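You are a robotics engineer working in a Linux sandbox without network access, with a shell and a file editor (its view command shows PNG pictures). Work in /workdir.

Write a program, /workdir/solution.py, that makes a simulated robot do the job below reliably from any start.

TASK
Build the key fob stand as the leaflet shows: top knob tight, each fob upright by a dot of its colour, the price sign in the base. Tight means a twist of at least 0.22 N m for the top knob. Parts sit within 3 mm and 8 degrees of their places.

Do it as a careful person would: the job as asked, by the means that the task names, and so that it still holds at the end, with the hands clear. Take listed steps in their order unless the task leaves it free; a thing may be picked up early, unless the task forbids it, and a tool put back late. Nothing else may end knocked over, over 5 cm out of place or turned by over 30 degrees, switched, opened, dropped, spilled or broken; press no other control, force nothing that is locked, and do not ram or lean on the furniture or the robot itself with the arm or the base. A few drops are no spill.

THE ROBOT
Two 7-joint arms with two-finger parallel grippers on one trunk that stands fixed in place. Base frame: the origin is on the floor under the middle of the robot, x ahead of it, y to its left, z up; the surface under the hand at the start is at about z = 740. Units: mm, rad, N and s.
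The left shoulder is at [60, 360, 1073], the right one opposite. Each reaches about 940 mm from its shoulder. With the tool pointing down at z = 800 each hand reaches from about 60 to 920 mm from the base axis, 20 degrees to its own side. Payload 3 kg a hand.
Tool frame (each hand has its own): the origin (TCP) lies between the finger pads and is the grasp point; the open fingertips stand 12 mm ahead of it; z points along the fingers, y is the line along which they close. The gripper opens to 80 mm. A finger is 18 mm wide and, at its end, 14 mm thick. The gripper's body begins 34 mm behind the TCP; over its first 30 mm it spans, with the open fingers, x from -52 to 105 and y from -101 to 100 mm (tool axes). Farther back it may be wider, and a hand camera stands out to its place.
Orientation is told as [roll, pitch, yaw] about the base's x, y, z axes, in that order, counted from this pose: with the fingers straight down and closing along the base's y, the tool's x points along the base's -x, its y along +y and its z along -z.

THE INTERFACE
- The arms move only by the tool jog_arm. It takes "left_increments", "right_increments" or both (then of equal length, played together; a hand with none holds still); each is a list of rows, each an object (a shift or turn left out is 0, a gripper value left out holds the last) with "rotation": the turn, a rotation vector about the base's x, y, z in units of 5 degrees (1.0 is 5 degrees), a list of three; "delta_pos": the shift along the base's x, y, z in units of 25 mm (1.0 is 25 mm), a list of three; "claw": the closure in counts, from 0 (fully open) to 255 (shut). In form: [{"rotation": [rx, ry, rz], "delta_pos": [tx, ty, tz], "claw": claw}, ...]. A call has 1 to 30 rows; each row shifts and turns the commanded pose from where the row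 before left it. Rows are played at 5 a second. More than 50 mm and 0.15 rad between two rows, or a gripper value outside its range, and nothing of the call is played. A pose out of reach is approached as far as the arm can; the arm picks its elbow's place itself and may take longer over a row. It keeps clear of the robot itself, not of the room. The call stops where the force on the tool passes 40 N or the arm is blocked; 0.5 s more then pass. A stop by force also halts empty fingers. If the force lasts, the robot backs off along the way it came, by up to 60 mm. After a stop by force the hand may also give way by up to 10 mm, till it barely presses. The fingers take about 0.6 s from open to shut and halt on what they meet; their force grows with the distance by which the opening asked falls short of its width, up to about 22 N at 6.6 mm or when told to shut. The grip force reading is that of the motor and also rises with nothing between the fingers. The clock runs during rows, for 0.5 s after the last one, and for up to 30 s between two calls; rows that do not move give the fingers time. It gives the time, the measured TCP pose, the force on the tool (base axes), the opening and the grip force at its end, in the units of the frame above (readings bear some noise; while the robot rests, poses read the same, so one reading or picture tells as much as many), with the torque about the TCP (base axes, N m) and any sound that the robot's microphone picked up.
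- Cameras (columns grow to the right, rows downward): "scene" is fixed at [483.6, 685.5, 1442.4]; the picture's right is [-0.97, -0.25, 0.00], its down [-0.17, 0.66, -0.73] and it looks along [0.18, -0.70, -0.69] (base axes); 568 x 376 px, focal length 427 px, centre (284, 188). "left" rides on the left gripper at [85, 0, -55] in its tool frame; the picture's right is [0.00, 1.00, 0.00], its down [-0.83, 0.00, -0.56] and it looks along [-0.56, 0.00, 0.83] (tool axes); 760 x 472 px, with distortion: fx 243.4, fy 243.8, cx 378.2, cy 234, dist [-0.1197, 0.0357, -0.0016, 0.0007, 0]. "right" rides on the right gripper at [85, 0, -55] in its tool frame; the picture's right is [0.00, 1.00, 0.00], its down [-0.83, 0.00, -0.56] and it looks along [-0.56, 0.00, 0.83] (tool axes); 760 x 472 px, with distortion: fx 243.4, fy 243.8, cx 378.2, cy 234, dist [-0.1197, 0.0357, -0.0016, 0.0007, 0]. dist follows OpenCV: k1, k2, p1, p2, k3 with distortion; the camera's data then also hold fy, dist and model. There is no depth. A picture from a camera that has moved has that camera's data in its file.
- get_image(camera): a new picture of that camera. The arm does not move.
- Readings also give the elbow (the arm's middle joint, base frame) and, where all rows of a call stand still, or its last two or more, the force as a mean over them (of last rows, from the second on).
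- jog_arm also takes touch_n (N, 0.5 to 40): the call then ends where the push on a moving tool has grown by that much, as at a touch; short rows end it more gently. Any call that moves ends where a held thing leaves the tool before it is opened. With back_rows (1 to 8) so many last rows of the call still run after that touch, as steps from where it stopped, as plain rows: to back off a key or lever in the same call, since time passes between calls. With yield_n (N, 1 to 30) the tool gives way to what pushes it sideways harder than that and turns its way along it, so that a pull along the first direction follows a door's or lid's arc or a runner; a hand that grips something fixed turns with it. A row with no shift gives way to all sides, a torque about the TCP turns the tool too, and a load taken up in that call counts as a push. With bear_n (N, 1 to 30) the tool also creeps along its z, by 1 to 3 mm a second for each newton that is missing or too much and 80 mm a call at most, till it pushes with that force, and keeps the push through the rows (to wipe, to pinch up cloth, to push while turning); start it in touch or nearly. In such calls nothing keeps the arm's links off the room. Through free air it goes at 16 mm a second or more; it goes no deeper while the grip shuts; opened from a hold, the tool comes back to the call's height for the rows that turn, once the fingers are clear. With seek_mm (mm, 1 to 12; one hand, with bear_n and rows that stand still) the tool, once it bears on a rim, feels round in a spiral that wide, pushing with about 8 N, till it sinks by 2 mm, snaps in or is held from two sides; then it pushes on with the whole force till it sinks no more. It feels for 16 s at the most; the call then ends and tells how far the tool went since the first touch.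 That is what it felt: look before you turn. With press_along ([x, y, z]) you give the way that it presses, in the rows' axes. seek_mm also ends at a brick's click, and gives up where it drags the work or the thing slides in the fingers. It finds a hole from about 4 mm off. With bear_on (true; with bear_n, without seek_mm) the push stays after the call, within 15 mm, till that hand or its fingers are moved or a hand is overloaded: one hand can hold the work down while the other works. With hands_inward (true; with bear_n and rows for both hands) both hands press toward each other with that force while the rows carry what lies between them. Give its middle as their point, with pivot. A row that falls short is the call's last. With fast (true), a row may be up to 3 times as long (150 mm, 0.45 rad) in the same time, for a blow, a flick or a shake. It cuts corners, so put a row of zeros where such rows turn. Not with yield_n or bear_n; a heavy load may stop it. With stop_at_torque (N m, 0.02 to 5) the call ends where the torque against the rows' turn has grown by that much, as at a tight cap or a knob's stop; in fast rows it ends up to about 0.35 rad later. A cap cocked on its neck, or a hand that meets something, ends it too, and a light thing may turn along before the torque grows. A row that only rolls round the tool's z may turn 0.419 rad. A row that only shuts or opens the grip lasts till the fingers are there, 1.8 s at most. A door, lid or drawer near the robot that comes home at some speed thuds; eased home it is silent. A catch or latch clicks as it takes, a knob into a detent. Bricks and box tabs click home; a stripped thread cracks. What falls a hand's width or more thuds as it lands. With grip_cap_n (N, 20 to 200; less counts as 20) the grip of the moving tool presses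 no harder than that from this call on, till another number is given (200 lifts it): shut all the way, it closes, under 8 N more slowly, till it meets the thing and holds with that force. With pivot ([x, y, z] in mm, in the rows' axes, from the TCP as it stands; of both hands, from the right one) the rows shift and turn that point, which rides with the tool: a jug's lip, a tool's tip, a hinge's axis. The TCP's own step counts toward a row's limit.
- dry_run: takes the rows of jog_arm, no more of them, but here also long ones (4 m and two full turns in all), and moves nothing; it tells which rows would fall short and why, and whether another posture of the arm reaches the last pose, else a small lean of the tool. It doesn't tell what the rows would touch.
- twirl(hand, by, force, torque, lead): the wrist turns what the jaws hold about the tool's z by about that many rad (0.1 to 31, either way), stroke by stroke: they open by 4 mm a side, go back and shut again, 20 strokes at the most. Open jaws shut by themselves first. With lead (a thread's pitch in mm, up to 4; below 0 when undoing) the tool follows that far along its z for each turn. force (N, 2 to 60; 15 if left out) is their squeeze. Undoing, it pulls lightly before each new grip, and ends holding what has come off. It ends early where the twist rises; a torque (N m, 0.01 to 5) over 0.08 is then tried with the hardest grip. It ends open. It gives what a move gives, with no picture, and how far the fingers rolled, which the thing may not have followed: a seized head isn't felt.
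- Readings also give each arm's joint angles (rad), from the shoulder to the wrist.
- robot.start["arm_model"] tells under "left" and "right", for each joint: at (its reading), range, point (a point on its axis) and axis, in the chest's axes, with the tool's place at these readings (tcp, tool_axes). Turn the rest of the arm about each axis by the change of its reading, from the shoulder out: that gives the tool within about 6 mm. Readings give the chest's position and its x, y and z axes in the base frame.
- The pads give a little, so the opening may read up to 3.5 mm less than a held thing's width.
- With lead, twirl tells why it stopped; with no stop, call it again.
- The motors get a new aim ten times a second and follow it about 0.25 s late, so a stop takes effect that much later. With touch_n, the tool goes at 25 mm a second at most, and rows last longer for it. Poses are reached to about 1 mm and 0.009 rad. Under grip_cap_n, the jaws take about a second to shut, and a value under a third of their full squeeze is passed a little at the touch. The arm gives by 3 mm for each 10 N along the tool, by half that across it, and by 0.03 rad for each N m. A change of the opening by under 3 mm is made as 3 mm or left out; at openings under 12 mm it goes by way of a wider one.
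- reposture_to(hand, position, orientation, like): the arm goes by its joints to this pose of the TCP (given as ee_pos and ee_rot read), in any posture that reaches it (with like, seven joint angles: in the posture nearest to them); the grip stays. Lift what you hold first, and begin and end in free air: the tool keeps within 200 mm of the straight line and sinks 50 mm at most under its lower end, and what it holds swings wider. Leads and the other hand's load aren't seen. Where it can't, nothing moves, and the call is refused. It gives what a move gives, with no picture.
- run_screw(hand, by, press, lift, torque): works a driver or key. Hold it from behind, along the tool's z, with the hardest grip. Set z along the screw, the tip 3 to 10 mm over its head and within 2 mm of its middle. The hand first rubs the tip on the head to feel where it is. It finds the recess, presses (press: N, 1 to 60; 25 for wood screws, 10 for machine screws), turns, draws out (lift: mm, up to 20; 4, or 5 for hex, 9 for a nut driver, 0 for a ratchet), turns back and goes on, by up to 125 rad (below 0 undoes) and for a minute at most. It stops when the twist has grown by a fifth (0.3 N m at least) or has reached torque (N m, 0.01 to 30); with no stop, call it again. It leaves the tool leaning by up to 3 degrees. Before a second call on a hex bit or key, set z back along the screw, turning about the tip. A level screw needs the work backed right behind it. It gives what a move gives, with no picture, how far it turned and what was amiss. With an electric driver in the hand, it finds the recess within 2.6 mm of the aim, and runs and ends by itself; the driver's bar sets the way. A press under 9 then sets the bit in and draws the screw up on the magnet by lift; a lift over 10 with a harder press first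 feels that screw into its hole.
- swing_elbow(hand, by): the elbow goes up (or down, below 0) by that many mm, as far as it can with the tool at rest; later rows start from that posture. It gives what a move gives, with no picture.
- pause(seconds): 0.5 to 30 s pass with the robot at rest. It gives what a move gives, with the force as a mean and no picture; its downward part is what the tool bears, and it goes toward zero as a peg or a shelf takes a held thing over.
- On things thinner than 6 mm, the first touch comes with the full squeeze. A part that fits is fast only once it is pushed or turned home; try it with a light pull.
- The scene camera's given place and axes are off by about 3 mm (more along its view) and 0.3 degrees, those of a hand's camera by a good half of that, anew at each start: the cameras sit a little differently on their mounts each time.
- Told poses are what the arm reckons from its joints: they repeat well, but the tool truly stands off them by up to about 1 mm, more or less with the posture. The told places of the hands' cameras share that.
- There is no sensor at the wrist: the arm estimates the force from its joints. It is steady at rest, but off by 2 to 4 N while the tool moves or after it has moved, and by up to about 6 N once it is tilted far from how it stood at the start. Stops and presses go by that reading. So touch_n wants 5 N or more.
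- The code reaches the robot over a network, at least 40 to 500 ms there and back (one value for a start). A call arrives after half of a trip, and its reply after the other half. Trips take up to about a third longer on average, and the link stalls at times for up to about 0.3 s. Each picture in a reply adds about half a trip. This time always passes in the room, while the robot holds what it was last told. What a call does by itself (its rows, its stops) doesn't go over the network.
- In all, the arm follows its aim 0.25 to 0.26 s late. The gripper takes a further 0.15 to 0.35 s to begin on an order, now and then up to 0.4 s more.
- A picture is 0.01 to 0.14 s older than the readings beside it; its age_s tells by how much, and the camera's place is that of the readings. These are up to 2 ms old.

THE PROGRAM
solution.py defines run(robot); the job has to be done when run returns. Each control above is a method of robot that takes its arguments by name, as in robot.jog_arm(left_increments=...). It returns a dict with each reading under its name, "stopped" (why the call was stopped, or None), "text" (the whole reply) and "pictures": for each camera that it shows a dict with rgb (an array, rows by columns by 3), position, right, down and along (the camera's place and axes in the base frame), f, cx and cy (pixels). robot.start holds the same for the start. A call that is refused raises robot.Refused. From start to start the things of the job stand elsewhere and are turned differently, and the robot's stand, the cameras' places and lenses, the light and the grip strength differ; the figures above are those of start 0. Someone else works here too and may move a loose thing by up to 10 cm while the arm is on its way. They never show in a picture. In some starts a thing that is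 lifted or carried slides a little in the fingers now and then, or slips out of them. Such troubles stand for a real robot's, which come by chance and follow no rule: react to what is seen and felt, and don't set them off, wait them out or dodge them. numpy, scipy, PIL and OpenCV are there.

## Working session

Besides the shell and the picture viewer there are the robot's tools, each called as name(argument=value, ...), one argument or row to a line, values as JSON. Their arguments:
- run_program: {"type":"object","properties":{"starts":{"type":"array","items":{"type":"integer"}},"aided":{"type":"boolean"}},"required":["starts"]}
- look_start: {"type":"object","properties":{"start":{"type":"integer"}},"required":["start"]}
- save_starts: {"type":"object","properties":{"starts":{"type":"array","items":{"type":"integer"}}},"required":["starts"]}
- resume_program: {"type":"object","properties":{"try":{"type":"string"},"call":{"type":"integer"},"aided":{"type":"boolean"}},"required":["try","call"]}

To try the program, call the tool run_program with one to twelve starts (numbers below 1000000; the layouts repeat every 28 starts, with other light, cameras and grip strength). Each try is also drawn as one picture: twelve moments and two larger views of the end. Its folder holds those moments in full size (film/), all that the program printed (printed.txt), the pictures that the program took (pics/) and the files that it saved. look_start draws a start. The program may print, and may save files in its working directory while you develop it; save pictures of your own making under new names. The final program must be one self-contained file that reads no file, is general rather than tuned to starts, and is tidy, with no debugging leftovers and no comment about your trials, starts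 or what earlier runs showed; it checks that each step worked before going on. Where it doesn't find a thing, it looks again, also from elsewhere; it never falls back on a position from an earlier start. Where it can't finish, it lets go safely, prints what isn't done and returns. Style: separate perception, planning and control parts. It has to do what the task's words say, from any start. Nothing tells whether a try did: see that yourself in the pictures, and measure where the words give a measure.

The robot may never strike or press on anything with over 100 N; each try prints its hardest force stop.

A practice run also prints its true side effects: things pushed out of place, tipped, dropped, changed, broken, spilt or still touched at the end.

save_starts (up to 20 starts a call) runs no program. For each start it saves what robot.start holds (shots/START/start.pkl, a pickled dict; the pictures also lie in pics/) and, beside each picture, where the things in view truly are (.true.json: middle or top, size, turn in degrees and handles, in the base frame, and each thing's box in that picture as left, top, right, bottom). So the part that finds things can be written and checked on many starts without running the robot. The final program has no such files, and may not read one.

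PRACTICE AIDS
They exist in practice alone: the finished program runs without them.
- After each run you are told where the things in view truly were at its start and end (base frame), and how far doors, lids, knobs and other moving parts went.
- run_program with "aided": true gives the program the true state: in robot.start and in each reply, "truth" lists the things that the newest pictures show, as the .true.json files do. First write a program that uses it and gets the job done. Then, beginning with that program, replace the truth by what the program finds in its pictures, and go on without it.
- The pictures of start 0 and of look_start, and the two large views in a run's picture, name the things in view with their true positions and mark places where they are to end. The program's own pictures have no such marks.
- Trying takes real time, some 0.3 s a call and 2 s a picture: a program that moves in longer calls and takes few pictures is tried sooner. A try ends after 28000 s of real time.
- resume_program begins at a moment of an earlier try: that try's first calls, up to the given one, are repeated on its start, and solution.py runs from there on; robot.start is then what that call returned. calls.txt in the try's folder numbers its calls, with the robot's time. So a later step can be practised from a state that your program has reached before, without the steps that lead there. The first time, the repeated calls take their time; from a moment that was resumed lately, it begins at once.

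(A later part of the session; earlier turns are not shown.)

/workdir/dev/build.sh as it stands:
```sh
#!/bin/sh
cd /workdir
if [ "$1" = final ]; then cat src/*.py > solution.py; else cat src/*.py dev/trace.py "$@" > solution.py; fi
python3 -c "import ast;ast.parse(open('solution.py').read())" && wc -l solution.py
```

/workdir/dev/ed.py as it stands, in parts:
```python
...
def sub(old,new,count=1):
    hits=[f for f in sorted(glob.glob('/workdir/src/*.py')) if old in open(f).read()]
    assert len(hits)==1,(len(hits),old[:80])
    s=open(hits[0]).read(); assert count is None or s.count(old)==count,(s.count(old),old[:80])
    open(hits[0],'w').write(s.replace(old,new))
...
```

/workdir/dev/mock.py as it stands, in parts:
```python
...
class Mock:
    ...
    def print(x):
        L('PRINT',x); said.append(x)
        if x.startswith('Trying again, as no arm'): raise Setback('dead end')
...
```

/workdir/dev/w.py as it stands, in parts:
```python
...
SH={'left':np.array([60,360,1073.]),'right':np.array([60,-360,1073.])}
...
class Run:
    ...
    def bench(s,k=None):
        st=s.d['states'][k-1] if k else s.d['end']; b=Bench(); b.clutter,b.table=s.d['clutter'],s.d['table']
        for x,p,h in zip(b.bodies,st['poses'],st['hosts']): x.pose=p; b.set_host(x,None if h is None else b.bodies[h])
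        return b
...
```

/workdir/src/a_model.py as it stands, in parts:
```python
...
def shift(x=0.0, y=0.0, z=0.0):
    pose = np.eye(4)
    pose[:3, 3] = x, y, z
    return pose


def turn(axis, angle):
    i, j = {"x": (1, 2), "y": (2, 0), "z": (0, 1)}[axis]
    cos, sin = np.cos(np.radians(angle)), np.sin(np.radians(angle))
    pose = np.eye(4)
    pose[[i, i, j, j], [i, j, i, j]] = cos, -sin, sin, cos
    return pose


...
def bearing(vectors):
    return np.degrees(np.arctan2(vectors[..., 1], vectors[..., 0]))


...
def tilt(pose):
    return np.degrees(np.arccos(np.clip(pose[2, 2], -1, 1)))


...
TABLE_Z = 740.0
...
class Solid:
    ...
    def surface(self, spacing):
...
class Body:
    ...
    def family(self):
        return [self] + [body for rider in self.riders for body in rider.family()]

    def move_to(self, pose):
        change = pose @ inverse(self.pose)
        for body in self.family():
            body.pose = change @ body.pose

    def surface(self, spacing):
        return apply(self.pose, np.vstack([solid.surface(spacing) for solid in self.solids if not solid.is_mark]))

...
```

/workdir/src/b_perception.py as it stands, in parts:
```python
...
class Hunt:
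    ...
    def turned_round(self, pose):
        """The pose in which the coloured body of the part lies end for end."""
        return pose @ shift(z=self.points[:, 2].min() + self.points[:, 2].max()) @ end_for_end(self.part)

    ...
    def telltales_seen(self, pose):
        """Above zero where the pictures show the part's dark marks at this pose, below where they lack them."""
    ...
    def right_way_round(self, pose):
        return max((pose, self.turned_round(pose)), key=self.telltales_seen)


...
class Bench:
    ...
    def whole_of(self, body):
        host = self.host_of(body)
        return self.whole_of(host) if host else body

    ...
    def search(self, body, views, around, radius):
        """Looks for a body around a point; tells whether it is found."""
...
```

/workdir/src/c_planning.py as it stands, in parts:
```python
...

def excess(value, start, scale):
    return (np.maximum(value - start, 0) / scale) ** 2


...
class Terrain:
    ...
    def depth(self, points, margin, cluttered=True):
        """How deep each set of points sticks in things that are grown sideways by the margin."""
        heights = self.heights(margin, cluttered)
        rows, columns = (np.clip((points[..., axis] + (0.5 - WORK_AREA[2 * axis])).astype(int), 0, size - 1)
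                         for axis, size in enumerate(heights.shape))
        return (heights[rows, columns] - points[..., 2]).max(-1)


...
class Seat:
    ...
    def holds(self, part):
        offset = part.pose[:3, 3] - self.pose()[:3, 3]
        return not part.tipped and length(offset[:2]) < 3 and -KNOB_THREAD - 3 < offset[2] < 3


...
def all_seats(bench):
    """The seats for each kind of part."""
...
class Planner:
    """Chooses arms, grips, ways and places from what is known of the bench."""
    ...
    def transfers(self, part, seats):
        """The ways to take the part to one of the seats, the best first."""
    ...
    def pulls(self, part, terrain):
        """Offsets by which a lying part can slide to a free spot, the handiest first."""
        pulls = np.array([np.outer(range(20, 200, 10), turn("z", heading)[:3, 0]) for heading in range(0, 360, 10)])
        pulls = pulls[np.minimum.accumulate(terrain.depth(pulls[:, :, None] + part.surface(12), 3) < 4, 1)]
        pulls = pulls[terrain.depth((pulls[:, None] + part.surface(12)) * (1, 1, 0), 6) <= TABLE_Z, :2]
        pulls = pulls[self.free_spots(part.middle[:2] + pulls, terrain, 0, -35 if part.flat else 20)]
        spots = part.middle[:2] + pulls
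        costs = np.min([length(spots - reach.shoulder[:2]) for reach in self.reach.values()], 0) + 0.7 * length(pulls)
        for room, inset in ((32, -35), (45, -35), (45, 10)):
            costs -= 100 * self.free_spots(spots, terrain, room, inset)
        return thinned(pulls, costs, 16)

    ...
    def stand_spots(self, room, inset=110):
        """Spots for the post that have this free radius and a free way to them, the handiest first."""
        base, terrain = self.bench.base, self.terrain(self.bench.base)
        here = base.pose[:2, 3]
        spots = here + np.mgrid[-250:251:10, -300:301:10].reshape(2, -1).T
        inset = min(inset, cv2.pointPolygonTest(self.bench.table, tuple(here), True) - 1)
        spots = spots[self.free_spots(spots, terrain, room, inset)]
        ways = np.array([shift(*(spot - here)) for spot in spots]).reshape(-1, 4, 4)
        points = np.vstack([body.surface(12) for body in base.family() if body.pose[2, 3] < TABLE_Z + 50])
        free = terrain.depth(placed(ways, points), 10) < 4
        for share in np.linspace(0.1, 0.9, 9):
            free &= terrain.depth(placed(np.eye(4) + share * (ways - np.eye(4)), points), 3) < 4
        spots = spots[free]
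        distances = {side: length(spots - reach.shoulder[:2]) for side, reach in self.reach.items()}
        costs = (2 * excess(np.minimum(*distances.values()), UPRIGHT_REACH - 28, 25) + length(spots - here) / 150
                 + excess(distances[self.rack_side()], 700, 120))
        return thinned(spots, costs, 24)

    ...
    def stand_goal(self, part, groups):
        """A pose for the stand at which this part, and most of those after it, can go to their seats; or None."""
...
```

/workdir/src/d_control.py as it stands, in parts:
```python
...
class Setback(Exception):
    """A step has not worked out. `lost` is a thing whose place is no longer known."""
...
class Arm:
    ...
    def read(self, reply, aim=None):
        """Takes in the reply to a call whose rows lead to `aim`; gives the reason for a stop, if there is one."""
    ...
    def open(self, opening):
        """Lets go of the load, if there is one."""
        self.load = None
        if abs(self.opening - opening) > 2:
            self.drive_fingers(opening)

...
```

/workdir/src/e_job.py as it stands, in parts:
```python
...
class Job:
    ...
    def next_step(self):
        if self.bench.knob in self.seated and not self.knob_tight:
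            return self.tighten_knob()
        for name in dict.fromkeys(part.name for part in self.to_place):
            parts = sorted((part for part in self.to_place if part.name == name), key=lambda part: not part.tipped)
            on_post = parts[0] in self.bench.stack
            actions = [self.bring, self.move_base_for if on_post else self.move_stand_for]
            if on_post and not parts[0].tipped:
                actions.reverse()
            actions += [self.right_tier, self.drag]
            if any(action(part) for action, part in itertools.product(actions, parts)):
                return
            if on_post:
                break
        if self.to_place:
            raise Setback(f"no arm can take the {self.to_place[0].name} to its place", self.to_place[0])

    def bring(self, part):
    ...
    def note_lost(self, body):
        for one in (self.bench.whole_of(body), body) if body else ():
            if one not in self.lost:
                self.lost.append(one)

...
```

```bash
cd /workdir && cat dev/ed.py && cat > tmp/e1.py <<'EOF'
exec(open('dev/ed.py').read())
sub('''def excess(value, start, scale):''','''def shell(body):
    """Points all over a body. None is under the table, though the body may have been measured a little too low."""
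    return np.maximum(body.surface(12), (-np.inf, -np.inf, TABLE_Z))


def excess(value, start, scale):''')
sub('''terrain.depth(pulls[:, :, None] + part.surface(12), 3) < 4, 1)]''','''terrain.depth(pulls[:, :, None] + shell(part), 3) < 4, 1)]''')
sub('''terrain.depth((pulls[:, None] + part.surface(12)) * (1, 1, 0), 6)''','''terrain.depth((pulls[:, None] + shell(part)) * (1, 1, 0), 6)''')
sub('''np.vstack([body.surface(12) for body in base.family() if''','''np.vstack([shell(body) for body in base.family() if''')
sub('''        return max((pose, self.turned_round(pose)), key=self.telltales_seen)''',
'''        """A flat part that stands in a slot is upright. Otherwise its marks tell."""
        return max((pose, self.turned_round(pose)),
                   key=lambda one: (self.part.flat and tilt(one) < 10, self.telltales_seen(one)))''')
sub('''        if self.to_place:
            raise Setback(f"no arm can take''','''        if self.to_place:
            self.note_lost(self.bench.base)
            raise Setback(f"no arm can take''')
EOF
python3 tmp/e1.py && grep -n "def tilt" -A3 src/a_model.py && grep -n "def flat" -B1 -A3 src/a_model.py && grep -n "TABLE_Z" src/c_planning.py src/e_job.py | cut -c1-190
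```

```text
import glob
def sub(old,new,count=1):
    hits=[f for f in sorted(glob.glob('/workdir/src/*.py')) if old in open(f).read()]
    assert len(hits)==1,(len(hits),old[:80])
    s=open(hits[0]).read(); assert count is None or s.count(old)==count,(s.count(old),old[:80])
    open(hits[0],'w').write(s.replace(old,new))
def between(a,b,new):
    """replace from a up to (not including) b"""
    hits=[f for f in sorted(glob.glob('/workdir/src/*.py')) if a in open(f).read()]
    assert len(hits)==1,(len(hits),a)
    s=open(hits[0]).read(); assert s.count(a)==1,a; i=s.index(a); j=s.index(b,i+len(a)) if b else len(s)
    open(hits[0],'w').write(s[:i]+new+s[j:])
87:def tilt(pose):
88-    return np.degrees(np.arccos(np.clip(pose[2, 2], -1, 1)))
89-
90-
224-    @property
225:    def flat(self):
226-        return self.solids[0].half[0] < 5
227-
228-    @property
src/c_planning.py:39:    return np.maximum(body.surface(12), (-np.inf, -np.inf, TABLE_Z))
src/c_planning.py:153:            heights = np.full(np.diff(WORK_AREA)[::2].astype(int), TABLE_Z, np.float32)
src/c_planning.py:375:        in_table = TABLE_Z - hand[..., 2].min(1)
src/c_planning.py:488:        pulls = pulls[terrain.depth((pulls[:, None] + shell(part)) * (1, 1, 0), 6) <= TABLE_Z, :2]
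src/c_planning.py:551:        return -np.max([terrain.depth(swept, margin) + margin - 2, TABLE_Z + LOOSE_HEIGHT - swept[..., 2].min(1),
src/c_planning.py:582:        falls = np.maximum(zs - first[2] + apply(start, load)[:, 2].min() - TABLE_Z, 0)
src/c_planning.py:597:        heights = terrain.depth(spots[:, None] * (1, 1, 0), round(radius) + 8) - TABLE_Z
src/c_planning.py:650:        return (inside > inset) & (terrain.depth(np.c_[spots, np.full(len(spots), TABLE_Z)][:, None], room) <= 0)
src/c_planning.py:660:        return [Seat(None, shift(*spot, TABLE_Z) @ attitude, steady=steady)
src/c_planning.py:671:        points = np.vstack([shell(body) for body in base.family() if body.pose[2, 3] < TABLE_Z + 50])
src/c_planning.py:721:        goals = [shift(*spot, TABLE_Z) @ turn("z", bearing(start[:3, 0]) - angle) for spot, angle in moves]
src/c_planning.py:738:            base.move_to(shift(*spot, TABLE_Z) @ turn("z", bearing(start[:3, 0]) - angle))
src/e_job.py:102:                self.overhead(arm, tool_pose((*arm.pose[:2, 3], TABLE_Z + height)))
src/e_job.py:107:                    self.overhead(arm, tool_pose((*spot, TABLE_Z + height)))
src/e_job.py:129:        views, around = [], np.r_[body.middle[:2], TABLE_Z]
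src/e_job.py:207:                arm.feel(raised(arm.aim, TABLE_Z - 4 - arm.load.surface(8)[:, 2].min()), 4, 14)
```

```bash
cd /workdir && cat > dev/fuzzstand.py <<'EOF'
exec(open('dev/w.py').read())
import re,warnings; warnings.simplefilter('ignore')
rng=np.random.default_rng(1)
for d in sorted(glob.glob(f'runs/{sys.argv[1]}*')):
    name=d.split('/')[-1]
    try: R=Run(name)
    except Exception as e: continue
    pic=0; ev=[]
    for l in open(d+'/log.txt'):
        m=re.search(r' pic (\d+) (left|right)',l)
        if m: pic=int(m.group(1))
        m=re.search(r'= stand_goal (.*) ->',l)
        if m and len(ev)<6: ev.append((pic,m.group(1)))
    out=[]
    for pic,nm in ev:
        B=R.bench(pic); P=Planner(B,SH); S=all_seats(B)
        free={n:[s for s in ss if not any(s.holds(p) for p in B.parts if p.name==n)] for n,ss in S.items()}
        todo=[p for p in B.parts if B.whole_of(p) is not B.base]
        parts=[p for p in todo if p.name==nm]
        if not parts: out.append('?'); continue
        names=dict.fromkeys(p.name for p in [parts[0],*todo])
        p0=B.base.pose; r=''
        for dz in (-4,3):
            B.base.move_to(shift(*p0[:2,3]+rng.normal(0,2,2),740+dz)@turn('x',rng.normal(0,.5))@turn('y',rng.normal(0,.5))@turn('z',bearing(p0[:3,0])))
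            g=P.stand_goal(parts[0],[free[n] for n in names]); 
            r+='.' if g is not None else ('t' if P.transfers(parts[0],free[nm]) else 'X')
        out.append(f'{nm.split()[0]}@{pic}{r}')
    print(name,*out,flush=True)
EOF
(timeout 560 python3 dev/fuzzstand.py 051 > tmp/f51.txt 2>&1 &) ; timeout 560 python3 dev/fuzzstand.py 048 > tmp/f48.txt 2>&1; sleep 5; cat tmp/f48.txt tmp/f51.txt
```

```text
048_start128 red@40.. green@75..
048_start129 red@39.. blue@53.. green@67..
048_start130 red@45.. blue@62.. green@76..
048_start131 red@39.. sign@68..
048_start132 red@39.. red@47.. blue@62.. green@76..
048_start133 red@58.. blue@72.. green@86..
048_start134
048_start135 red@39.. blue@53..
048_start136 red@41.. blue@58.. green@75XX green@75XX green@80XX sign@80..
048_start137 red@36.. blue@60XX
048_start138 red@38.. blue@52.. green@69..
048_start139 red@39.. blue@53.. green@67..
051_start140 red@56.. blue@76.. green@95..
051_start141 red@42.. blue@62XX blue@71XX green@85.. sign@90..
051_start142 red@39.. blue@53.. sign@70..
051_start143 red@39.. blue@53.. green@67..
051_start144 red@41.. blue@58.. sign@75..
051_start145 red@43.. blue@54.. green@65.. green@70.. green@75.. sign@80..
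051_start146 red@43.. blue@57.. sign@81..
051_start147 red@39..
051_start148 red@41.. blue@55.. green@69..
051_start149 red@39.. blue@50.. green@67..
051_start150 red@50.. blue@64.. green@78.. sign@86.. sign@93XX sign@100XX
051_start151 red@39.. blue@53.. green@67..
```

```bash
cd /workdir && grep -n "stand_goal\|PRINT" runs/048_start137/log.txt | head -6 | cut -c1-160; grep -n "stand_goal\|PRINT\|search" runs/051_start141/log.txt | head -30 | cut -c1-160; python3 dev/lint.py; dev/build.sh; cat dev/mkresume.py | head -40
```

```text
276: 197   518  = stand_goal red fob -> [623.  161.8 740.    0.    0.  -55.3]
448: 327   774  PRINT Trying again, as the blue fob has slipped from the fingers.
490: 366   842  = stand_goal blue fob -> [ 622.   167.6  740.     0.     0.  -133.7]
528: 400   921  PRINT Trying again, as something is in the way of the fingers at the blue fob.
559: 431   977  PRINT Trying again, as something is in the way of the fingers at the blue fob.
592: 465  1045  PRINT Trying again, as something is in the way of the fingers at the blue fob.
153: 115   198  PRINT Trying again, as the orange sleeve is not where it was.
160: 122   208   search orange sleeve pic 25 2 True [481.7 373.2 762. ] z [-0.0, -0.0, 1.0] xz -0.00 None
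325: 239   581  = stand_goal red fob -> [688.8  67.  740.    0.    0.  -55.9]
423: 317   730  PRINT Trying again, as the blue fob has slipped from the fingers.
430: 324   741   search blue fob pic 53 2 True [ 633.7 -198.   781.5] z [0.7, -0.22, 0.68] xz 0.70 rack
437: 333   754   search blue fob pic 56 3 True [ 634.7 -197.2  780.2] z [0.74, -0.18, 0.64] xz 0.74 rack
508: 379   836  = stand_goal blue fob -> None
518: 388   885  PRINT Trying again, as the blue fob is not where it was.
527: 398   902   search rack pic 65 2 True [ 632.6 -204.   747. ] z [-0.0, 0.0, 1.0] xz 0.00 None
533: 404   909   search blue fob pic 67 2 True [ 655.6 -208.6  757.5] z [0.99, -0.15, -0.0] xz -1.00 rack
540: 413   921   search blue fob pic 70 3 True [ 655.4 -208.5  757.5] z [0.99, -0.15, -0.0] xz -1.00 rack
569: 436   965  = stand_goal blue fob -> [690.1  67.  740.    0.    0.   24.2]
723: 554  1193  = stand_goal green fob -> [689.9  66.7 740.    0.    0.  -66.5]
771: 587  1252  = stand_goal sign -> [690.6  67.1 740.    0.    0.  113.3]
820: 624  1318  PRINT The key fob stand is built.
ARITY 1089 lean_of(poses).apply(unit((flange - self.shoulder) * (1, 1, 0)))
ARITY 1116 lean.inv().apply(-pose[:3, 0])
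undefined set()
foreign attributes Refused T __annotations__ accumulate all any append argmax argmin as_matrix as_rotvec astype copy default_rng extend fromkeys get inv items join max min permutation pop ravel repeat reshape reverse shape solve sum svd tolist transpose
long []
2474 solution.py
"""mkresume.py RUN PIC 'code run instead of the survey' ['stop condition']: builds solution.py for resume_program"""
import sys,pickle,base64,zlib,os,glob
run,k,code=sys.argv[1],int(sys.argv[2]),sys.argv[3]; stop=sys.argv[4] if len(sys.argv)>4 else 'False'
d=pickle.load(open(f'/workdir/runs/{run}/states.pkl','rb')); st=d['states'][k-1]; st.pop('cam'); st['cams']=d['end']['cams']
s0=pickle.load(open('/workdir/shots/0/start.pkl','rb'))
for p in s0['pictures'].values(): p.pop('rgb')
blob=base64.b64encode(zlib.compress(pickle.dumps((s0,st,d['clutter'],d['table']))))
open('/workdir/tmp/resume.py','w').write(f'''
import base64, zlib
_s0, _st, _clutter, _table = pickle.loads(zlib.decompress(base64.b64decode({blob!r})))
_spy = _Spy.__init__
def _spy2(s, r): _spy(s, r); s.start = _s0 | {{a: b for a, b in r.start.items() if a != 'pictures'}}
_Spy.__init__ = _spy2
def _lay(job, part, attitudes):
    """stages a part: sets it down gently in one of these attitudes"""
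    t = job.choose(job.planner.transfers(part, job.planner.table_seats(part, attitudes)))
    job.carry_out(job.arms[t.side], t); job.note_lost(part)
def _lying(part): return [a for a in resting_attitudes(part, True) if tilt(a[0]) > 6]
def _restore(job):
    b = job.bench; b.clutter, b.table = _clutter, _table
    for x, p, h in zip(b.bodies, _st['poses'], _st['hosts']): x.pose = p; b.set_host(x, None if h is None else b.bodies[h])
    for s, a in job.arms.items(): a.camera.to_tool, a.camera.mount_error, a.camera.table_tone = _st['cams'][s]
    for i, x in enumerate(b.bodies):
        if x in b.parts and i not in _st['todo']: job.seated[x] = min(job.seats[x.name], key=lambda s: length(s.pose()[:3, 3] - x.pose[:3, 3]))
    job.knob_tight = _st['tight']
    exec({code!r}, globals() | dict(job=job, b=b))
Job.survey = _restore
_next = Job.next_step
def _next2(job):
    b = job.bench
    if {stop}: raise KeyboardInterrupt
    _next(job)
Job.next_step = _next2
_build = Job.build
def _build2(job):
    try: _build(job)
    except KeyboardInterrupt: print('practice step done')
Job.build = _build2
''')
os.system('/workdir/dev/build.sh /workdir/tmp/resume.py')
```

```bash
cd /workdir && grep " pic 86 " runs/051_start150/log.txt | head -2 | cut -c1-100; python3 dev/mkresume.py 051_start150 86 'job.note_lost(job.to_place[0]); job.note_lost(b.sign)'
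```

```text
 548  1332  pic 86 right
 548  1332  fit sits green fob pic 86 [762.2  36.5 868.8   0.   -0.1  96. ] d [ 0.2   0.29 -0.45  0.
2505 solution.py
```

resume_program(
  try="051_start150",
  call=548,
)

```text
start 150: the program ran to its end; ended at 1485 s after 75 calls; force stops 0; side effects: none; picture: runs/052_start150/film.png
truly, at the start (base frame, mm): stand base middle [859.0, 67.0, 847.0], turned -107.0 degrees; short sleeve middle [647.0, 448.0, 750.0], turned -8.0 degrees; long sleeve middle [675.0, -64.0, 767.0], turned -6.0 degrees; orange sleeve middle [680.0, 78.0, 762.0], turned -28.0 degrees; large tier middle [826.0, 340.0, 755.0], turned 122.0 degrees; small tier middle [910.0, -126.0, 755.0], turned -76.0 degrees; red key fob middle [681.0, -130.0, 778.0], turned -88.0 degrees; blue key fob middle [683.0, -192.0, 778.0], turned -88.0 degrees; red key fob middle [721.0, -129.0, 778.0], turned -88.0 degrees; blue key fob middle [723.0, -191.0, 778.0], turned -88.0 degrees; red key fob middle [761.0, -128.0, 778.0], turned -88.0 degrees; blue key fob middle [763.0, -190.0, 778.0], turned -88.0 degrees; red key fob middle [801.0, -126.0, 778.0], turned -88.0 degrees; blue key fob middle [803.0, -188.0, 778.0], turned -88.0 degrees; green key fob middle [685.0, -254.0, 778.0], turned -88.0 degrees; green key fob middle [725.0, -253.0, 778.0], turned -88.0 degrees
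truly, at the end (base frame, mm): stand base middle [763.0, 42.0, 847.0], turned 6.0 degrees; long sleeve middle [760.0, 71.0, 841.0], turned -136.0 degrees; orange sleeve middle [760.0, 71.0, 920.0], turned 75.0 degrees; large tier middle [759.0, 72.0, 799.0], turned -174.0 degrees; small tier middle [760.0, 71.0, 883.0], turned 6.0 degrees; red key fob middle [768.0, -3.0, 822.0], turned 6.0 degrees; blue key fob middle [700.0, 119.0, 822.0], turned -129.0 degrees; red key fob middle [835.0, 80.0, 822.0], turned 96.0 degrees; blue key fob middle [808.0, 131.0, 822.0], turned -39.0 degrees; red key fob middle [752.0, 147.0, 822.0], turned -174.0 degrees; blue key fob middle [712.0, 13.0, 822.0], turned -39.0 degrees; red key fob middle [684.0, 64.0, 822.0], turned -85.0 degrees; blue key fob middle [819.0, 24.0, 822.0], turned 51.0 degrees; green key fob middle [763.0, 32.0, 906.0], turned 6.0 degrees; green key fob middle [720.0, 67.0, 906.0], turned 96.0 degrees; green key fob middle [799.0, 75.0, 906.0], turned 96.0 degrees
[75] The key fob stand is built.
calls 75 pics 13 sim 1484.5 real 1607 heard []
```

```bash
cd /workdir && dev/build.sh && rm -rf src_053 && cp -r src src_053
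```

```text
2474 solution.py
```

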